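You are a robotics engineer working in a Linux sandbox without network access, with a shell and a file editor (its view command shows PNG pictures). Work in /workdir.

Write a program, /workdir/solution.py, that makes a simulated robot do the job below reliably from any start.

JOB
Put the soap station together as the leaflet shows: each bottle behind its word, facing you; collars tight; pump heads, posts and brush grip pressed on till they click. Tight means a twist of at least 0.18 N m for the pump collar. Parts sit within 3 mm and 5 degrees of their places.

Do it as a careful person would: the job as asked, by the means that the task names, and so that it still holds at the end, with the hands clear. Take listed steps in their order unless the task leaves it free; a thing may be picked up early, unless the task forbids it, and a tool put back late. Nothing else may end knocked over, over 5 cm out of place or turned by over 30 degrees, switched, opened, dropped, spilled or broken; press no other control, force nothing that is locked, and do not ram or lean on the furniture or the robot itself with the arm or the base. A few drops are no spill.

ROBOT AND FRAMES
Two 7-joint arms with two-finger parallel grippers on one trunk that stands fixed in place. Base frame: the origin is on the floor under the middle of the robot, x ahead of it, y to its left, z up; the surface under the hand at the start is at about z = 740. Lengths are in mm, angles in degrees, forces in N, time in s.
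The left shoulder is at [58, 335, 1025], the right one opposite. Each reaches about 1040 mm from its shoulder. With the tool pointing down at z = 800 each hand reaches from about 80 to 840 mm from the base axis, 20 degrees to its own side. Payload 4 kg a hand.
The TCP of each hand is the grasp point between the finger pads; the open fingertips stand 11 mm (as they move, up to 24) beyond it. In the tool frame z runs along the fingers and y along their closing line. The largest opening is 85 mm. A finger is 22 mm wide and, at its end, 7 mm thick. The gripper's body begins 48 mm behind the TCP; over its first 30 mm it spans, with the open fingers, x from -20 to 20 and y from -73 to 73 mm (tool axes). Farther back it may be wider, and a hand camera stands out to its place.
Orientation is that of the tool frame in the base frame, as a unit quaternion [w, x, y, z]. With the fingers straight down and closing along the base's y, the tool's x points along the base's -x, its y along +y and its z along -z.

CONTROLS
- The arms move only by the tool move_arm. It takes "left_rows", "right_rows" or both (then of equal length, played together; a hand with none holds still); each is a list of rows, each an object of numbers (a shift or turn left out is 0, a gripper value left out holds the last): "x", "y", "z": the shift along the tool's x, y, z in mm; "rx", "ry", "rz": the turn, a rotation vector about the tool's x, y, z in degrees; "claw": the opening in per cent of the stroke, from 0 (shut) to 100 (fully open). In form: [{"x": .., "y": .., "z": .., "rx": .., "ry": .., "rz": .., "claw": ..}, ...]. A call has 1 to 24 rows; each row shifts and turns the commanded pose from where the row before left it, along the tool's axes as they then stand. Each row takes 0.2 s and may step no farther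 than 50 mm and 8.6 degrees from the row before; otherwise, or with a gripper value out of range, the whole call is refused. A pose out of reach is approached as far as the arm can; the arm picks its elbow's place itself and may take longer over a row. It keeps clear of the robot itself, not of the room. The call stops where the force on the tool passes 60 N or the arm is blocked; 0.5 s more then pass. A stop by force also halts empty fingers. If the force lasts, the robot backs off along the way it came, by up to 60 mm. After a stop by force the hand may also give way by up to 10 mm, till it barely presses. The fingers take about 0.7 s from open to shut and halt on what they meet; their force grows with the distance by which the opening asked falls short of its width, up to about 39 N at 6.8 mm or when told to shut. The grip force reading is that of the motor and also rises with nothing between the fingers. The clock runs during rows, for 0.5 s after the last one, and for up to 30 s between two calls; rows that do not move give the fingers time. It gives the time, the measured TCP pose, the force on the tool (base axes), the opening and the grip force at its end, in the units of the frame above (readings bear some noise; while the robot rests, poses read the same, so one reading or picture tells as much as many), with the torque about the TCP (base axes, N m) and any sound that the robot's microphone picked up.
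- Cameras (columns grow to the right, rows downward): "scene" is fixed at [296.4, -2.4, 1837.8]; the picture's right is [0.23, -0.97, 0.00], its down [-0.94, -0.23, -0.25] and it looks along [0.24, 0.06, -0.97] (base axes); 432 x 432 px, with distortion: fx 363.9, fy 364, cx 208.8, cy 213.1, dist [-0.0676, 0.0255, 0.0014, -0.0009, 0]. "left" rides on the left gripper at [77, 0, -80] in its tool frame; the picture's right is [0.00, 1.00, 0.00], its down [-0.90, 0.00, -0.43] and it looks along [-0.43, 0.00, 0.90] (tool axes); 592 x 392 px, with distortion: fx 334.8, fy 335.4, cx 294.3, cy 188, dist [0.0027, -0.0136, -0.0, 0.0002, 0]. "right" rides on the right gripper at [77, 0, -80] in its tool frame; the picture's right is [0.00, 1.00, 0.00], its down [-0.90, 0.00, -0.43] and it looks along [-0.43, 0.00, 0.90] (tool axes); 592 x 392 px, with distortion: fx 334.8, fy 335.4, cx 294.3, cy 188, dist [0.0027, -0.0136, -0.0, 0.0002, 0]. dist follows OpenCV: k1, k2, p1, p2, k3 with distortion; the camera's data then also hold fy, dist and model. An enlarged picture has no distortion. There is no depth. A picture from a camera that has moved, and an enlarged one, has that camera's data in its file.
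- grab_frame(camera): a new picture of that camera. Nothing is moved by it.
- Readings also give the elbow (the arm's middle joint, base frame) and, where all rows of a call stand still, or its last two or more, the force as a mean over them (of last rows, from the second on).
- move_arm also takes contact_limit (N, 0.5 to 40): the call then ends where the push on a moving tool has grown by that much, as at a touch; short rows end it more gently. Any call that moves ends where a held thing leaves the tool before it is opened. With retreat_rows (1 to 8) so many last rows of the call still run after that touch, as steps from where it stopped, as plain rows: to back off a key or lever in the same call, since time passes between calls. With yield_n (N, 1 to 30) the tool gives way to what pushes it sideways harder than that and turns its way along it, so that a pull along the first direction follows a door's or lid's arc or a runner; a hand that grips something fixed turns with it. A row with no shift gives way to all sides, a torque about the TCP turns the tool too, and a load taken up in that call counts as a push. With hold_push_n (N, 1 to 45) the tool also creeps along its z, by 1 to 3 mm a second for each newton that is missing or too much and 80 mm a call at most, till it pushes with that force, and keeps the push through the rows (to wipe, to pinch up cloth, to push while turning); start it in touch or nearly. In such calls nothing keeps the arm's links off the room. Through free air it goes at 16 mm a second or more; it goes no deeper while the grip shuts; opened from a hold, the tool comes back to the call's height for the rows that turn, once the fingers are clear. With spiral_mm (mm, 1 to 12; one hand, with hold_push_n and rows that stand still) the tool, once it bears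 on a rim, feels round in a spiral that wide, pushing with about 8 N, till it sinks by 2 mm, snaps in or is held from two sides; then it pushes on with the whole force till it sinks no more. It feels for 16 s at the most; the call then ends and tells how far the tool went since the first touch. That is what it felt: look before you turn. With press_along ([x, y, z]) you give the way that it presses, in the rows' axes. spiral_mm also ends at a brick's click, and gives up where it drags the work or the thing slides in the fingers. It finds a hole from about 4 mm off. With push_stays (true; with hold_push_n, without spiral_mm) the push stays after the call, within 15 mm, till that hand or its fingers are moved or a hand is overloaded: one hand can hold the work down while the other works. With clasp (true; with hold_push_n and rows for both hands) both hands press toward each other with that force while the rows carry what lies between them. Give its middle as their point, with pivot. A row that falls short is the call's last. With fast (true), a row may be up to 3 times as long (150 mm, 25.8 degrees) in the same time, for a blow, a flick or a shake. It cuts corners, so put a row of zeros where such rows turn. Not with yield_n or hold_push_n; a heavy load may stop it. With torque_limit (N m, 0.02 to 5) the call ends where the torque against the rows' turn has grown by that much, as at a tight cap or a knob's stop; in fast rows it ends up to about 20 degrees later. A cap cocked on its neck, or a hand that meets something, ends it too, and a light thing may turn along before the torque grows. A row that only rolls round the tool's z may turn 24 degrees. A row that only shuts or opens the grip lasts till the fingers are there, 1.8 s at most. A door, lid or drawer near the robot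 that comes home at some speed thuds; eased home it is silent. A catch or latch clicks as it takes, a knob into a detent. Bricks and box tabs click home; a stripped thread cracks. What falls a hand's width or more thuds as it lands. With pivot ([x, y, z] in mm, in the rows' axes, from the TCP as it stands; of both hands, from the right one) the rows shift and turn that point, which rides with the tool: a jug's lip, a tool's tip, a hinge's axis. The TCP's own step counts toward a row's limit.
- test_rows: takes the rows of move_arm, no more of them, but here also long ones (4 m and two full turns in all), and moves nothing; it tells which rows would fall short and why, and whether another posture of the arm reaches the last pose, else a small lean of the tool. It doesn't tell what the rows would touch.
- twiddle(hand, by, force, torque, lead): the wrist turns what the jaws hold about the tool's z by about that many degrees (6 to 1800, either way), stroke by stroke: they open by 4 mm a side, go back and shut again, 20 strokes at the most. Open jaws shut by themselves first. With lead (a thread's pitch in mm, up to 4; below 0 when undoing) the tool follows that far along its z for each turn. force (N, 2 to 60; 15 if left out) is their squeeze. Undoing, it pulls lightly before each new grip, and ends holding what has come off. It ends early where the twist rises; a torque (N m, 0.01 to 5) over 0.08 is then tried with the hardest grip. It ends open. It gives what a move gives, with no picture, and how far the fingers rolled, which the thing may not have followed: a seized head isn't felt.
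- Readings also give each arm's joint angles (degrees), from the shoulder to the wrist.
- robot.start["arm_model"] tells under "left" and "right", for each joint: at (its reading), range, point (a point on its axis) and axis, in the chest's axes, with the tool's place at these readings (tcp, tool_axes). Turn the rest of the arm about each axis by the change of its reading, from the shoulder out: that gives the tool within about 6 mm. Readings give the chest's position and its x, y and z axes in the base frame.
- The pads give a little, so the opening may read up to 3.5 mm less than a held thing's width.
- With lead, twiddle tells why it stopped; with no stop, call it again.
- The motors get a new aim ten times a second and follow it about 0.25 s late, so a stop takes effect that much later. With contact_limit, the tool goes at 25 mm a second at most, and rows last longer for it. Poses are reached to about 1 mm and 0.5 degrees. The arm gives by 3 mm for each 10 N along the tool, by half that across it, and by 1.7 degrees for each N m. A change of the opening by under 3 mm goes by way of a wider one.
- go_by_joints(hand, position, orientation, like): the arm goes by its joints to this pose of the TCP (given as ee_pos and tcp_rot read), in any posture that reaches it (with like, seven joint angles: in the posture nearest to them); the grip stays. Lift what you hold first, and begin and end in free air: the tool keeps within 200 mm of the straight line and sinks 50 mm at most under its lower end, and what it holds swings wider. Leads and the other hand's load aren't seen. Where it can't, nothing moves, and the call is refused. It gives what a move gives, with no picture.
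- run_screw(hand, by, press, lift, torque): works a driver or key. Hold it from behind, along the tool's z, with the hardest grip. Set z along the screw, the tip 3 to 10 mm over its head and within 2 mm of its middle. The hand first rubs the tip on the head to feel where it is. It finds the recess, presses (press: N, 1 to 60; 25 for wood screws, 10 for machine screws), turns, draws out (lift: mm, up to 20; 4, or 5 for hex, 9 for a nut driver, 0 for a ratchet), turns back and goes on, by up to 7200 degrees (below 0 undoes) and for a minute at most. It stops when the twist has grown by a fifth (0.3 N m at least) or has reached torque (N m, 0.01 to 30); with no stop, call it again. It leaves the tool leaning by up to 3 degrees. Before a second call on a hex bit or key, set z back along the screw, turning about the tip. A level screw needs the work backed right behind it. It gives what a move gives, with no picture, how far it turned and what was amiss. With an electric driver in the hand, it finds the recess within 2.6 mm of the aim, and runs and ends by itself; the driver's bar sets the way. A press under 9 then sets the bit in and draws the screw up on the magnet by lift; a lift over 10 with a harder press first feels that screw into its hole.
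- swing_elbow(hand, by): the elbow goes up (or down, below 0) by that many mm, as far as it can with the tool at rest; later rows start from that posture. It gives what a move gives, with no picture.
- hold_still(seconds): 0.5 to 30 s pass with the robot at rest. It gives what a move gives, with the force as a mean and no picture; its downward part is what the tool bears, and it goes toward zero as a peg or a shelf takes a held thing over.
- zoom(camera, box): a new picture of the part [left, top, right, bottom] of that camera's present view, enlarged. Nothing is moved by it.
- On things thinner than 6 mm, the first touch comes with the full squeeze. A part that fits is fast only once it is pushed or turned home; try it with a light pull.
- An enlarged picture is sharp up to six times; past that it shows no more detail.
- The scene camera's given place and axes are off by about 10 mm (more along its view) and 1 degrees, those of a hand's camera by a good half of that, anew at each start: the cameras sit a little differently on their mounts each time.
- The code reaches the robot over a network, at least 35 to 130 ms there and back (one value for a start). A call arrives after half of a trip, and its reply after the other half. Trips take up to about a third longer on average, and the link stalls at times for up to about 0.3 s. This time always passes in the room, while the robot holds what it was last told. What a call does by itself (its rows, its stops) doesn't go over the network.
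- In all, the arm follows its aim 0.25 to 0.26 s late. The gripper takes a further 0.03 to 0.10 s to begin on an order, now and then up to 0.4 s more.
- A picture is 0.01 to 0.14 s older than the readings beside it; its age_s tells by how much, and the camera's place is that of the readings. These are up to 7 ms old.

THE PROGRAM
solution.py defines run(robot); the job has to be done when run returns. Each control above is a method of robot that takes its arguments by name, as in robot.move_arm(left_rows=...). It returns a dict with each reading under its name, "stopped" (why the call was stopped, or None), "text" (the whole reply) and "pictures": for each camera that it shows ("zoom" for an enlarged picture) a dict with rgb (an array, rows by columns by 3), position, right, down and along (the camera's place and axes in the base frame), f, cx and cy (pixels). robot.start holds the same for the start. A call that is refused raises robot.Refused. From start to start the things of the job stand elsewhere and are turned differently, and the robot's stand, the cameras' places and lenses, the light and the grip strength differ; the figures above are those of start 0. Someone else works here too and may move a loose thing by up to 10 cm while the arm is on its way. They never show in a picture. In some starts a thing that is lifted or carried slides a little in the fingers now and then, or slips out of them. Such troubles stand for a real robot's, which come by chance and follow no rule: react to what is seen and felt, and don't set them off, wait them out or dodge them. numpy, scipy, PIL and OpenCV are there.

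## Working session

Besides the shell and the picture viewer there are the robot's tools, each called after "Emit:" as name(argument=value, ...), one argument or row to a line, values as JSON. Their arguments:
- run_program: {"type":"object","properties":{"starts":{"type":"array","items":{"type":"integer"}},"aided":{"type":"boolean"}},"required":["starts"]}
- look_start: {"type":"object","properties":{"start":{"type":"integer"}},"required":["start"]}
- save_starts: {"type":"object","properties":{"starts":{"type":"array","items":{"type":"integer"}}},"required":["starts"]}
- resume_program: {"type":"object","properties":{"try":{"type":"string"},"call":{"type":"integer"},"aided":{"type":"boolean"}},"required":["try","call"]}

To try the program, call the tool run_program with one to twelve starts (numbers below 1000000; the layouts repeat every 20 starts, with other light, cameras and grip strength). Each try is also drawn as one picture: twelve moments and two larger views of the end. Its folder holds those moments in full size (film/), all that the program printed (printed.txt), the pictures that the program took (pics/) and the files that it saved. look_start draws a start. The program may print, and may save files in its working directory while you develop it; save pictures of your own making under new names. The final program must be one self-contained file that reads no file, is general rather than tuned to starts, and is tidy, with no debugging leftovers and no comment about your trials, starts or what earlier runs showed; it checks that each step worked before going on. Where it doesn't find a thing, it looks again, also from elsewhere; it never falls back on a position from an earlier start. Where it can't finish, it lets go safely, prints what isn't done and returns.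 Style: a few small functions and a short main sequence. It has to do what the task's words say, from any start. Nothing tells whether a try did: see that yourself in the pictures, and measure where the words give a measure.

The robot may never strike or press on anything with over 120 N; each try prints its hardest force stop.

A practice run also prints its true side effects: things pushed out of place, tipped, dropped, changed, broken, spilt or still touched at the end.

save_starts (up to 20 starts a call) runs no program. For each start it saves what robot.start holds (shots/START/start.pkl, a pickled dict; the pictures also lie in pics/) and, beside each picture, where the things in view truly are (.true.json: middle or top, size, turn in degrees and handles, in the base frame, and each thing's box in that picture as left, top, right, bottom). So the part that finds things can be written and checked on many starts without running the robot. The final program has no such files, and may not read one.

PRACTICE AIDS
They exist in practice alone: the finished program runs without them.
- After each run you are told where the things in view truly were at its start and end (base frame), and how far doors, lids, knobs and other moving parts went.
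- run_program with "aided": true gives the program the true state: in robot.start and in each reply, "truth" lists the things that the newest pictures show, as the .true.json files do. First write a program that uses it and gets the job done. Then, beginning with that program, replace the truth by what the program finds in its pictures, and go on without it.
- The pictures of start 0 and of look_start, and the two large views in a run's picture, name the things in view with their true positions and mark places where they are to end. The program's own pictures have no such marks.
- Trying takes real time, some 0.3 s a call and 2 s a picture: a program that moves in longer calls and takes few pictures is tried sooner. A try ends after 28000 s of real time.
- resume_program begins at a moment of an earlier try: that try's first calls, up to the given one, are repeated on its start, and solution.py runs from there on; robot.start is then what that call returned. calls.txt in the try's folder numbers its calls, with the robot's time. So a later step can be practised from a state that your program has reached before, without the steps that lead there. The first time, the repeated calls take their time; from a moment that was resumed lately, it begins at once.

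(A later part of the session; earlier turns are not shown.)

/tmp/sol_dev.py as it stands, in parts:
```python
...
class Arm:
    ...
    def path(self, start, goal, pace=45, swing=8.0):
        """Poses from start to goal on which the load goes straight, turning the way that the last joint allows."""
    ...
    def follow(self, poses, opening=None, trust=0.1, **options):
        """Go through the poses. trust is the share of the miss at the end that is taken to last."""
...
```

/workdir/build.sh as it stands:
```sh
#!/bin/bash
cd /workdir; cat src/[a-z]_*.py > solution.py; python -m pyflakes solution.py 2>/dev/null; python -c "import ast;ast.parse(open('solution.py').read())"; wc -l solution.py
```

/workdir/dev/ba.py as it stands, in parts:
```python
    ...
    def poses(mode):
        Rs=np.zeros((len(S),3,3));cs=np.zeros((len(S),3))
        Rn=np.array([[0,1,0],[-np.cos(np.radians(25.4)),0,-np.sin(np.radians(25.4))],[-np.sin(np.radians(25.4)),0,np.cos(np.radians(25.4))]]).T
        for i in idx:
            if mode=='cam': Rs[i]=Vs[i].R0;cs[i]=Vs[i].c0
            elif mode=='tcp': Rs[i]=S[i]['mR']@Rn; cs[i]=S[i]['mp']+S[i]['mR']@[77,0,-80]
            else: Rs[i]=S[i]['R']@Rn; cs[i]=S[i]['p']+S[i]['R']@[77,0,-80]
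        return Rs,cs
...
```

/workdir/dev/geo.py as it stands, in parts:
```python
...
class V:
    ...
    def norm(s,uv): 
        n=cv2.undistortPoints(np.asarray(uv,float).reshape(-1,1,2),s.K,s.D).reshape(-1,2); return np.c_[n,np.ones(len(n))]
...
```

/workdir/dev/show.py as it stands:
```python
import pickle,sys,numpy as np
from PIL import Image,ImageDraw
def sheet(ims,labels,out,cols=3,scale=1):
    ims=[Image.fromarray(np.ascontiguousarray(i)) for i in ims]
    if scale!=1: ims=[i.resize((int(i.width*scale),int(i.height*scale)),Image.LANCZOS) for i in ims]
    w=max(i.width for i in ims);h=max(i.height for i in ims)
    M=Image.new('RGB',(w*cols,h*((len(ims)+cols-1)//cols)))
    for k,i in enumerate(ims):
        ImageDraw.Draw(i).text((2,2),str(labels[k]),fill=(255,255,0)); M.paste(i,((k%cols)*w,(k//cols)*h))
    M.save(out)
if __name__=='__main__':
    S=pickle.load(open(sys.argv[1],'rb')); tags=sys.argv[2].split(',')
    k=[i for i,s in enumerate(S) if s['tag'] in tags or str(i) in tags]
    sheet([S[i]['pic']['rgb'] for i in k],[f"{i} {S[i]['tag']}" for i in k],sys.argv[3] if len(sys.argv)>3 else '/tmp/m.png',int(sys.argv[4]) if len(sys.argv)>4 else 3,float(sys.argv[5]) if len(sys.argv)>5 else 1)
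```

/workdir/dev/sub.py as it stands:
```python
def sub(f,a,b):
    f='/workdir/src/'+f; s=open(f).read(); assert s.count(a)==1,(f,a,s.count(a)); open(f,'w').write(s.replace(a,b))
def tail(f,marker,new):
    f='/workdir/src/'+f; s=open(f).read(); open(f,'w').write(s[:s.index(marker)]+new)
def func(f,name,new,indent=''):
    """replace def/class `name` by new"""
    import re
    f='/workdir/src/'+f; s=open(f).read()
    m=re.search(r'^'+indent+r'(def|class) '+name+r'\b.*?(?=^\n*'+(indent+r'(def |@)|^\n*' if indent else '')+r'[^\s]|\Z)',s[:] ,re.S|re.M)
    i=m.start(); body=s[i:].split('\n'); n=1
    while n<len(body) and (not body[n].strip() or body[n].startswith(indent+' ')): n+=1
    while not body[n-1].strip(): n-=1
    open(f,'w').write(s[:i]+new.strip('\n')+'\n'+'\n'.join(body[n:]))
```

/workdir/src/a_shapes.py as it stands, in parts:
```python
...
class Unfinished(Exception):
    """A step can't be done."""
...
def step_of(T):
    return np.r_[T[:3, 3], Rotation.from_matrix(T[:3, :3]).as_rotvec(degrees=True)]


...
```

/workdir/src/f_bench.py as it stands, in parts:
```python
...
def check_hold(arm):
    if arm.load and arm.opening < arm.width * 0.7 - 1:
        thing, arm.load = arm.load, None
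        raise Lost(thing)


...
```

Emit:
run_program(
  starts=[400,404,407,412,416,419],
)

```text
start 400: the program ran to its end; ended at 870 s after 444 calls; force stops 0; side effects: none; picture: runs/031_start400/film.png
truly, at the start (base frame, mm): soap station base middle [623.0, 30.0, 764.0], turned -90.0 degrees; white soap bottle middle [574.0, 335.0, 795.0], turned 15.0 degrees; pump insert middle [679.0, 325.0, 810.0], turned 97.0 degrees; teal soap bottle middle [463.0, 220.0, 795.0], turned -170.0 degrees; pump insert middle [687.0, 265.0, 810.0], turned 97.0 degrees; sponge divider middle [601.0, -188.0, 783.0], turned -94.0 degrees; sponge grate middle [510.0, -423.0, 754.0], turned -113.0 degrees; brush head middle [408.0, 51.0, 762.0], turned 24.0 degrees; cloth rail middle [413.0, -363.0, 746.0], turned 82.0 degrees; pump collar middle [639.0, 431.0, 749.0], turned -13.0 degrees; pump head middle [429.0, -166.0, 749.0], turned 79.0 degrees; rail post middle [597.0, -248.0, 811.0], turned 86.0 degrees; pump collar middle [573.0, 224.0, 749.0], turned 167.0 degrees; pump head middle [425.0, 346.0, 749.0], turned -5.0 degrees; rail post middle [593.0, -301.0, 811.0], turned 86.0 degrees; brush grip middle [735.0, 64.0, 756.0], turned 121.0 degrees
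truly, at the end (base frame, mm): soap station base middle [623.0, 30.0, 764.0], turned -90.0 degrees; white soap bottle middle [611.0, -22.0, 807.0], turned -89.0 degrees; teal soap bottle middle [610.0, -88.0, 807.0], turned -88.0 degrees; pump insert middle [611.0, -22.0, 836.0], turned 71.0 degrees; sponge divider middle [610.0, 91.0, 783.0], turned -90.0 degrees; sponge grate middle [609.0, 46.0, 766.0], turned -90.0 degrees; brush head middle [610.0, 134.0, 774.0], turned 35.0 degrees; cloth rail middle [675.0, 99.0, 885.0], turned 90.0 degrees; pump collar middle [610.0, -88.0, 858.0], turned -51.0 degrees; pump head middle [596.0, -87.0, 894.0], turned -90.0 degrees; rail post middle [675.0, 28.0, 833.0], turned 86.0 degrees; pump collar middle [611.0, -22.0, 858.0], turned 163.0 degrees; pump head middle [596.0, -22.0, 894.0], turned -90.0 degrees; rail post middle [675.0, 168.0, 833.0], turned 116.0 degrees; brush grip middle [610.0, 134.0, 802.0], turned 89.0 degrees; pizza box lid flap middle [555.0, -703.0, 741.0], turned to 0.0 degrees (shut 90.0, open 0.0)
truly, parts that move: pizza box lid flap turns from 90 (shut) to 0 (open) degrees: 0 at the start, 0 to 0 on the way, 0 at the end

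start 404: the program ran to its end; ended at 427 s after 245 calls; force stops 0; side effects: none; picture: runs/031_start404/film.png
truly, at the start (base frame, mm): soap station base middle [532.0, -63.0, 764.0], turned 91.0 degrees; white soap bottle middle [446.0, 358.0, 795.0], turned -51.0 degrees; pump insert middle [521.0, 208.0, 810.0], turned 88.0 degrees; teal soap bottle middle [418.0, 156.0, 795.0], turned -10.0 degrees; pump insert middle [518.0, 148.0, 810.0], turned 88.0 degrees; sponge divider middle [599.0, -302.0, 783.0], turned -83.0 degrees; sponge grate middle [544.0, -569.0, 754.0], turned 120.0 degrees; brush head middle [364.0, -226.0, 762.0], turned 153.0 degrees; cloth rail middle [308.0, -383.0, 746.0], turned -85.0 degrees; pump collar middle [314.0, 10.0, 749.0], turned 49.0 degrees; pump head middle [362.0, -72.0, 749.0], turned -95.0 degrees; rail post middle [607.0, -361.0, 811.0], turned 97.0 degrees; pump collar middle [310.0, 352.0, 749.0], turned 42.0 degrees; pump head middle [389.0, 37.0, 749.0], turned 61.0 degrees; rail post middle [613.0, -414.0, 811.0], turned 97.0 degrees; brush grip middle [378.0, -350.0, 756.0], turned 74.0 degrees
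truly, at the end (base frame, mm): soap station base middle [531.0, -103.0, 764.0], turned -90.0 degrees; white soap bottle middle [518.0, -156.0, 807.0], turned -90.0 degrees; pump insert middle [521.0, 208.0, 810.0], turned 88.0 degrees; teal soap bottle middle [517.0, -220.0, 807.0], turned -90.0 degrees; pump insert middle [519.0, 147.0, 810.0], turned 103.0 degrees; sponge divider middle [517.0, -43.0, 783.0], turned -90.0 degrees; sponge grate middle [519.0, -87.0, 766.0], turned 90.0 degrees; brush head middle [519.0, 3.0, 774.0], turned 168.0 degrees; cloth rail middle [308.0, -383.0, 746.0], turned -85.0 degrees; pump collar middle [314.0, 10.0, 749.0], turned 49.0 degrees; pump head middle [302.0, 90.0, 749.0], turned -35.0 degrees; rail post middle [607.0, -361.0, 811.0], turned 97.0 degrees; pump collar middle [310.0, 352.0, 749.0], turned 42.0 degrees; pump head middle [389.0, 37.0, 749.0], turned 61.0 degrees; rail post middle [613.0, -414.0, 811.0], turned 97.0 degrees; brush grip middle [519.0, 3.0, 802.0], turned 107.0 degrees
truly, parts that move: pizza box lid flap turns from 90 (shut) to 0 (open) degrees: 0 at the start, 0 to 0 on the way, 0 at the end
Not done: DISHES insert, HANDS insert, DISHES collar, HANDS collar, DISHES pump head, HANDS pump head, left post, right post, cloth rail (the arm was stopped on its way: stopped in row 1 (right hand): the held thing left the tool; the commanded pose is now the measured one).

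start 407: the program ran to its end; ended at 789 s after 408 calls; force stops 0; side effects: none; picture: runs/031_start407/film.png
truly, at the start (base frame, mm): soap station base middle [613.0, 0.0, 764.0], turned -92.0 degrees; white soap bottle middle [474.0, 321.0, 795.0], turned 24.0 degrees; pump insert middle [607.0, 276.0, 810.0], turned 85.0 degrees; teal soap bottle middle [459.0, 181.0, 795.0], turned 37.0 degrees; pump insert middle [602.0, 217.0, 810.0], turned 85.0 degrees; sponge divider middle [630.0, -293.0, 783.0], turned -97.0 degrees; sponge grate middle [484.0, -427.0, 754.0], turned 165.0 degrees; brush head middle [418.0, -276.0, 762.0], turned -80.0 degrees; cloth rail middle [394.0, -136.0, 746.0], turned 123.0 degrees; pump collar middle [433.0, 85.0, 749.0], turned -167.0 degrees; pump head middle [394.0, 289.0, 749.0], turned 118.0 degrees; rail post middle [623.0, -352.0, 811.0], turned 83.0 degrees; pump collar middle [491.0, -241.0, 749.0], turned 13.0 degrees; pump head middle [341.0, 123.0, 749.0], turned -12.0 degrees; rail post middle [616.0, -405.0, 811.0], turned 83.0 degrees; brush grip middle [352.0, -400.0, 756.0], turned 67.0 degrees
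truly, at the end (base frame, mm): soap station base middle [613.0, 0.0, 764.0], turned -92.0 degrees; white soap bottle middle [599.0, -51.0, 807.0], turned -91.0 degrees; teal soap bottle middle [597.0, -116.0, 807.0], turned -92.0 degrees; sponge divider middle [602.0, 60.0, 783.0], turned -92.0 degrees; sponge grate middle [602.0, 16.0, 766.0], turned 88.0 degrees; brush head middle [604.0, 105.0, 774.0], turned -76.0 degrees; cloth rail middle [667.0, 66.0, 885.0], turned 88.0 degrees; pump collar middle [599.0, -51.0, 858.0], turned 169.0 degrees; pump head middle [585.0, -50.0, 894.0], turned -91.0 degrees; rail post middle [665.0, -3.0, 833.0], turned 110.0 degrees; pump collar middle [597.0, -116.0, 858.0], turned 7.0 degrees; pump head middle [583.0, -117.0, 894.0], turned -92.0 degrees; rail post middle [669.0, 137.0, 833.0], turned 130.0 degrees; brush grip middle [604.0, 105.0, 802.0], turned 41.0 degrees; post holder middle [622.0, -347.0, 753.0], turned -98.0 degrees

start 412: the program ran to its end; ended at 773 s after 399 calls; force stops 0; side effects: none; picture: runs/031_start412/film.png
truly, at the start (base frame, mm): soap station base middle [548.0, -39.0, 764.0], turned -94.0 degrees; white soap bottle middle [363.0, 202.0, 795.0], turned -74.0 degrees; pump insert middle [587.0, 258.0, 810.0], turned 74.0 degrees; teal soap bottle middle [467.0, 221.0, 795.0], turned 74.0 degrees; pump insert middle [571.0, 201.0, 810.0], turned 74.0 degrees; sponge divider middle [507.0, -299.0, 783.0], turned -86.0 degrees; sponge grate middle [470.0, -582.0, 754.0], turned -49.0 degrees; brush head middle [353.0, -427.0, 762.0], turned 154.0 degrees; cloth rail middle [417.0, -60.0, 746.0], turned -80.0 degrees; pump collar middle [485.0,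 296.0, 749.0], turned 105.0 degrees; pump head middle [338.0, -329.0, 749.0], turned -40.0 degrees; rail post middle [511.0, -358.0, 811.0], turned 94.0 degrees; pump collar middle [349.0, -124.0, 749.0], turned -159.0 degrees; pump head middle [285.0, -17.0, 749.0], turned 48.0 degrees; rail post middle [515.0, -411.0, 811.0], turned 94.0 degrees; brush grip middle [702.0, -367.0, 756.0], turned 167.0 degrees
truly, at the end (base frame, mm): soap station base middle [548.0, -39.0, 764.0], turned -94.0 degrees; white soap bottle middle [532.0, -89.0, 807.0], turned -93.0 degrees; teal soap bottle middle [527.0, -156.0, 807.0], turned -93.0 degrees; sponge divider middle [538.0, 21.0, 783.0], turned -94.0 degrees; sponge grate middle [537.0, -23.0, 766.0], turned -94.0 degrees; brush head middle [543.0, 69.0, 774.0], turned -155.0 degrees; cloth rail middle [604.0, 25.0, 885.0], turned -94.0 degrees; pump collar middle [532.0, -89.0, 858.0], turned 60.0 degrees; pump head middle [518.0, -88.0, 894.0], turned -94.0 degrees; rail post middle [609.0, 95.0, 833.0], turned 158.0 degrees; pump collar middle [527.0, -156.0, 858.0], turned 173.0 degrees; pump head middle [513.0, -155.0, 894.0], turned -95.0 degrees; rail post middle [600.0, -45.0, 833.0], turned 124.0 degrees; brush grip middle [543.0, 69.0, 802.0], turned -148.0 degrees; pizza box lid flap middle [455.0, -803.0, 741.0], turned to 0.0 degrees (shut 90.0, open 0.0); post holder middle [511.0, -354.0, 753.0], turned -86.0 degrees
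truly, parts that move: pizza box lid flap turns from 90 (shut) to 0 (open) degrees: 0 at the start, 0 to 0 on the way, 0 at the end; pizza box lid turns from 90 (shut) to 0 (open) degrees: 0 at the start, 0 to 0 on the way, 0 at the end; pizza box right lid wing turns from 90 (shut) to 0 (open) degrees: 0 at the start, 0 to 0 on the way, 0 at the end

start 416: the program ran to its end; ended at 1155 s after 614 calls; force stops 0; side effects: none; picture: runs/031_start416/film.png
truly, at the start (base frame, mm): soap station base middle [636.0, 0.0, 764.0], turned 91.0 degrees; white soap bottle middle [581.0, 454.0, 795.0], turned -107.0 degrees; pump insert middle [673.0, 317.0, 810.0], turned 90.0 degrees; teal soap bottle middle [521.0, 204.0, 795.0], turned 104.0 degrees; pump insert middle [674.0, 257.0, 810.0], turned 90.0 degrees; sponge divider middle [663.0, -242.0, 783.0], turned -93.0 degrees; sponge grate middle [446.0, -432.0, 754.0], turned 133.0 degrees; brush head middle [529.0, -286.0, 762.0], turned -180.0 degrees; cloth rail middle [419.0, -187.0, 746.0], turned -99.0 degrees; pump collar middle [463.0, 439.0, 749.0], turned -107.0 degrees; pump head middle [491.0, -91.0, 749.0], turned 36.0 degrees; rail post middle [660.0, -302.0, 811.0], turned 87.0 degrees; pump collar middle [440.0, 243.0, 749.0], turned 101.0 degrees; pump head middle [395.0, -27.0, 749.0], turned 11.0 degrees; rail post middle [657.0, -355.0, 811.0], turned 87.0 degrees; brush grip middle [488.0, 6.0, 756.0], turned -120.0 degrees
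truly, at the end (base frame, mm): soap station base middle [598.0, 1.0, 764.0], turned -90.0 degrees; white soap bottle middle [586.0, -51.0, 807.0], turned -90.0 degrees; teal soap bottle middle [586.0, -116.0, 807.0], turned -90.0 degrees; sponge divider middle [585.0, 60.0, 783.0], turned -90.0 degrees; sponge grate middle [586.0, 16.0, 766.0], turned 90.0 degrees; brush head middle [585.0, 104.0, 774.0], turned -152.0 degrees; cloth rail middle [650.0, 69.0, 885.0], turned -90.0 degrees; pump collar middle [586.0, -116.0, 858.0], turned -169.0 degrees; pump head middle [571.0, -117.0, 894.0], turned -89.0 degrees; rail post middle [650.0, -1.0, 833.0], turned 117.0 degrees; pump collar middle [586.0, -51.0, 858.0], turned 58.0 degrees; pump head middle [572.0, -51.0, 894.0], turned -89.0 degrees; rail post middle [650.0, 139.0, 833.0], turned 115.0 degrees; brush grip middle [585.0, 104.0, 802.0], turned -112.0 degrees

start 419: the program ran to its end; ended at 1240 s after 648 calls; force stops 0; side effects: none; picture: runs/031_start419/film.png
truly, at the start (base frame, mm): soap station base middle [723.0, 35.0, 764.0], turned 90.0 degrees; white soap bottle middle [718.0, 431.0, 795.0], turned -86.0 degrees; pump insert middle [742.0, 308.0, 810.0], turned 89.0 degrees; teal soap bottle middle [513.0, 166.0, 795.0], turned 69.0 degrees; pump insert middle [741.0, 248.0, 810.0], turned 89.0 degrees; sponge divider middle [716.0, -192.0, 783.0], turned -70.0 degrees; sponge grate middle [501.0, -107.0, 754.0], turned -170.0 degrees; brush head middle [573.0, -223.0, 762.0], turned 169.0 degrees; cloth rail middle [410.0, -183.0, 746.0], turned 90.0 degrees; pump collar middle [603.0, 269.0, 749.0], turned 161.0 degrees; pump head middle [596.0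, 339.0, 749.0], turned -61.0 degrees; rail post middle [737.0, -248.0, 811.0], turned 110.0 degrees; pump collar middle [595.0, 132.0, 749.0], turned 152.0 degrees; pump head middle [512.0, 27.0, 749.0], turned -41.0 degrees; rail post middle [755.0, -298.0, 811.0], turned 110.0 degrees; brush grip middle [512.0, -347.0, 756.0], turned -157.0 degrees
truly, at the end (base frame, mm): soap station base middle [683.0, 23.0, 764.0], turned -90.0 degrees; white soap bottle middle [670.0, -29.0, 807.0], turned -88.0 degrees; teal soap bottle middle [670.0, -95.0, 807.0], turned -92.0 degrees; pump insert middle [670.0, -29.0, 836.0], turned 61.0 degrees; sponge divider middle [670.0, 82.0, 783.0], turned -90.0 degrees; sponge grate middle [671.0, 37.0, 766.0], turned 90.0 degrees; brush head middle [673.0, 128.0, 774.0], turned 159.0 degrees; cloth rail middle [735.0, 91.0, 885.0], turned 90.0 degrees; pump collar middle [670.0, -29.0, 858.0], turned 141.0 degrees; pump head middle [655.0, -29.0, 894.0], turned -90.0 degrees; rail post middle [736.0, 161.0, 833.0], turned 139.0 degrees; pump collar middle [670.0, -95.0, 858.0], turned -174.0 degrees; pump head middle [656.0, -95.0, 894.0], turned -90.0 degrees; rail post middle [735.0, 21.0, 833.0], turned 70.0 degrees; brush grip middle [673.0, 128.0, 802.0], turned -124.0 degrees; pizza box lid flap middle [605.0, -703.0, 741.0], turned to 0.0 degrees (shut 90.0, open 0.0)
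truly, parts that move: pizza box lid flap turns from 90 (shut) to 0 (open) degrees: 0 at the start, 0 to 0 on the way, 0 at the end
```

```bash
cd /workdir; tail -22 runs/031_start404/calls.txt; ls runs/031_start404/pics | grep png | tail -5; ls runs/031_start404/film; grep -h "left the tool" runs/*/log.txt | cut -c1-170 | head -30; python - <<'E'
import sys,glob; sys.path.insert(0,'/workdir/dev')
from show import *
F=sorted(glob.glob('/workdir/runs/031_start404/pics/*.png'))[-4:]
sheet([np.array(Image.open(f).convert('RGB')) for f in F],[f.split('/')[-1] for f in F],'/tmp/m.png',2)
E
```

```text
224 391.0 s grab_frame
225 392.5 s move_arm
226 398.4 s move_arm
227 399.4 s move_arm
228 401.0 s move_arm
229 401.2 s grab_frame
230 402.5 s move_arm
231 405.7 s move_arm
232 405.9 s grab_frame
233 406.1 s zoom
234 407.8 s test_rows
235 412.2 s move_arm
236 413.3 s move_arm
237 413.4 s grab_frame
238 414.6 s move_arm
239 416.6 s move_arm
240 417.8 s move_arm
241 417.9 s grab_frame
242 420.0 s move_arm
243 420.9 s move_arm
244 422.3 s move_arm
245 426.9 s move_arm
265_right.png
268_right.png
269_zoom.png
273_right.png
277_right.png
00_0s.png
01_25s.png
02_55s.png
03_76s.png
04_107s.png
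05_134s.png
06_172s.png
07_202s.png
08_253s.png
09_299s.png
10_373s.png
11_427s.png
 250     r [ 445.3 -184.8  917.4] F [0.1 0.5 0.6] w 0.00 j [  3  25 -24 104  12  55  13] ['heard: thud', 'stopped in row 8 (right hand): the held thing left the tool; the
 141     l [423.4 135.1 921.4] F [ 0.3 -0.4  0.4] w 0.10 j [  7  25 -30 103  15  56  62] ['heard: thud', 'stopped in row 7 (left hand): the held thing left the tool; the 
 267     l [269.6 497.7 945.6] F [-0.1  0.1  0.1] w 0.10 j [-51   3 -13 124   1  53 -39] ['heard: thud, thud', 'stopped in row 5 (left hand): the held thing left the tool
 805     r [695.4  30.4 911.4] F [-0.1  0.  -0.7] w 0.00 j [28 55 -5 46  5 64 -6] ['stopped in row 8 (right hand): the held thing left the tool; the commanded pose is now
 375     l [443.3  58.4 884.7] F [-0.2  0.1 -0.1] w 0.10 j [ 14  36 -34  95  23  56  38] ['stopped in row 7 (left hand): the held thing left the tool; the commanded pose 
 231     r [ 364.4 -265.7  798.5] F [-1.5  0.8  3. ] w 9.90 j [ 16  27   5 131  -5  22  22] ['stopped in row 8 (right hand): the held thing left the tool; the commanded p
 608     r [ 482.2 -184.6  886.4] F [ 0.3  0.7 -0.1] w 0.20 j [ 70  39  63 108 -29  48 -44] ['stopped in row 21 (right hand): the held thing left the tool; the commanded 
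1250     l [470.9 318.2 975.2] F [ 0.3 -0.6  0.3] w 0.00 j [-21  13 -33 111  21  48 -47] ['heard: thud', 'stopped in row 16 (left hand): the held thing left the tool; the
1907     r [ 539.9 -305.   866.1] F [ 0.1  0.  -0.1] w 0.10 j [ -8  44 -30  86  32  70  29] ['stopped in row 24 (right hand): the held thing left the tool; the commanded 
 480     l [427.5 160.3 812.2] F [-0.3  1.   0.4] w 0.00 j [  6  30 -22 128  40  12 -28] ['stopped in row 14 (left hand): the held thing left the tool; the commanded pose
 757     r [431.4 -39.7 853.3] F [ 0.4 -0.7  0.9] w 0.00 j [36 34 -3 98  2 48 -9] ['stopped in row 15 (right hand): the held thing left the tool; the commanded pose is no
 128     r [ 427.6 -278.   831. ] F [ 0.6 -0.3 -0.2] w 0.10 j [ 28  23  18 132  -3  12 -22] ['stopped in row 12 (right hand): the held thing left the tool; the commanded 
 139     r [429.3  99.3 836.5] F [0.7 0.  0.4] w 0.00 j [84 59 14 81 49 66 34] ['stopped in row 8 (right hand): the held thing left the tool; the commanded pose is now th
 643     l [391.2 -63.2 928. ] F [-1.8  0.2  0.1] w 0.30 j [ 42  26 -13 100  13  41 -17] ['stopped in row 23 (left hand): the held thing left the tool; the commanded pose
```

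View /tmp/m.png

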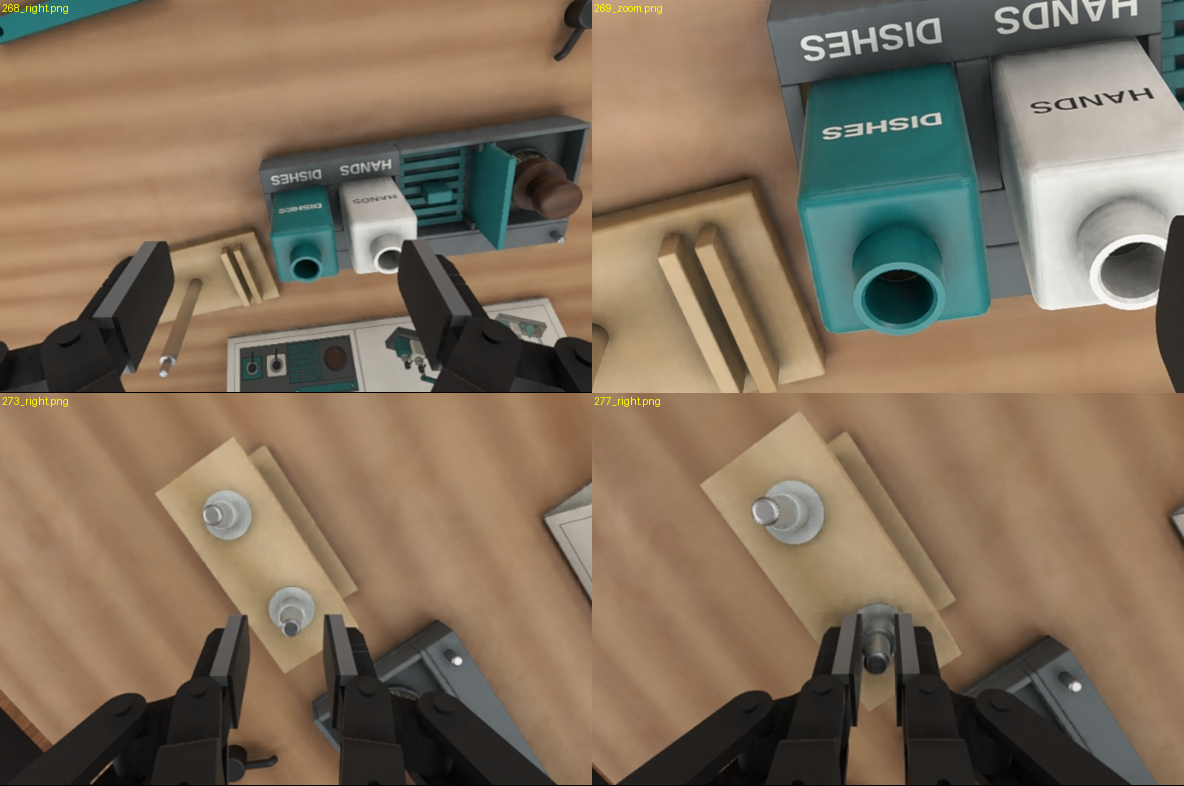

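```bash
cd /workdir && cat > /tmp/p.py <<'E'
import sys; sys.path.insert(0,'/workdir/dev')
from sub import *
func('f_bench.py','go','''
def go(arm, poses, opening):
    """Follow the poses through free air, and see that nothing is met or lost on the way.

    The robot may stop for a loss that is already known; the hand then goes on from where it is.
    """
    if abs(step_of(inv(arm.aim) @ poses[-1])).max() > 1:
        stopped = arm.follow(poses, opening)["stopped"]
        check_hold(arm)
        if stopped and "left the tool" in stopped:
            go(arm, poses[np.argmin([norm(step_of(inv(arm.T) @ T)) for T in poses]):], opening)
        elif stopped:
            raise Unfinished("the arm was stopped on its way: " + stopped)
''')
E
python /tmp/p.py; ./build.sh; python dev/lint.py; cat dev/ev.sh
```

```text
1571 solution.py
#!/bin/bash
# events of a run: ev.sh 027
for d in runs/$1_start*; do echo "== ${d#*start} $(head -c 300 $d/printed.txt) $(grep ' spout ' $d/log.txt | awk '{printf "%s(%s) ",$3,$4}')"; K='LOST|SLID|left the|touch [5-9]|touch 1[0-9]|out of reach' python dev/lg.py ${d#runs/} | sed -e 's/F \[.*\] w/w/' -e "s/; the commanded.*//" | cut -c1-110 | head -${2:-10} | tr '\n' '|'; echo; done
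```

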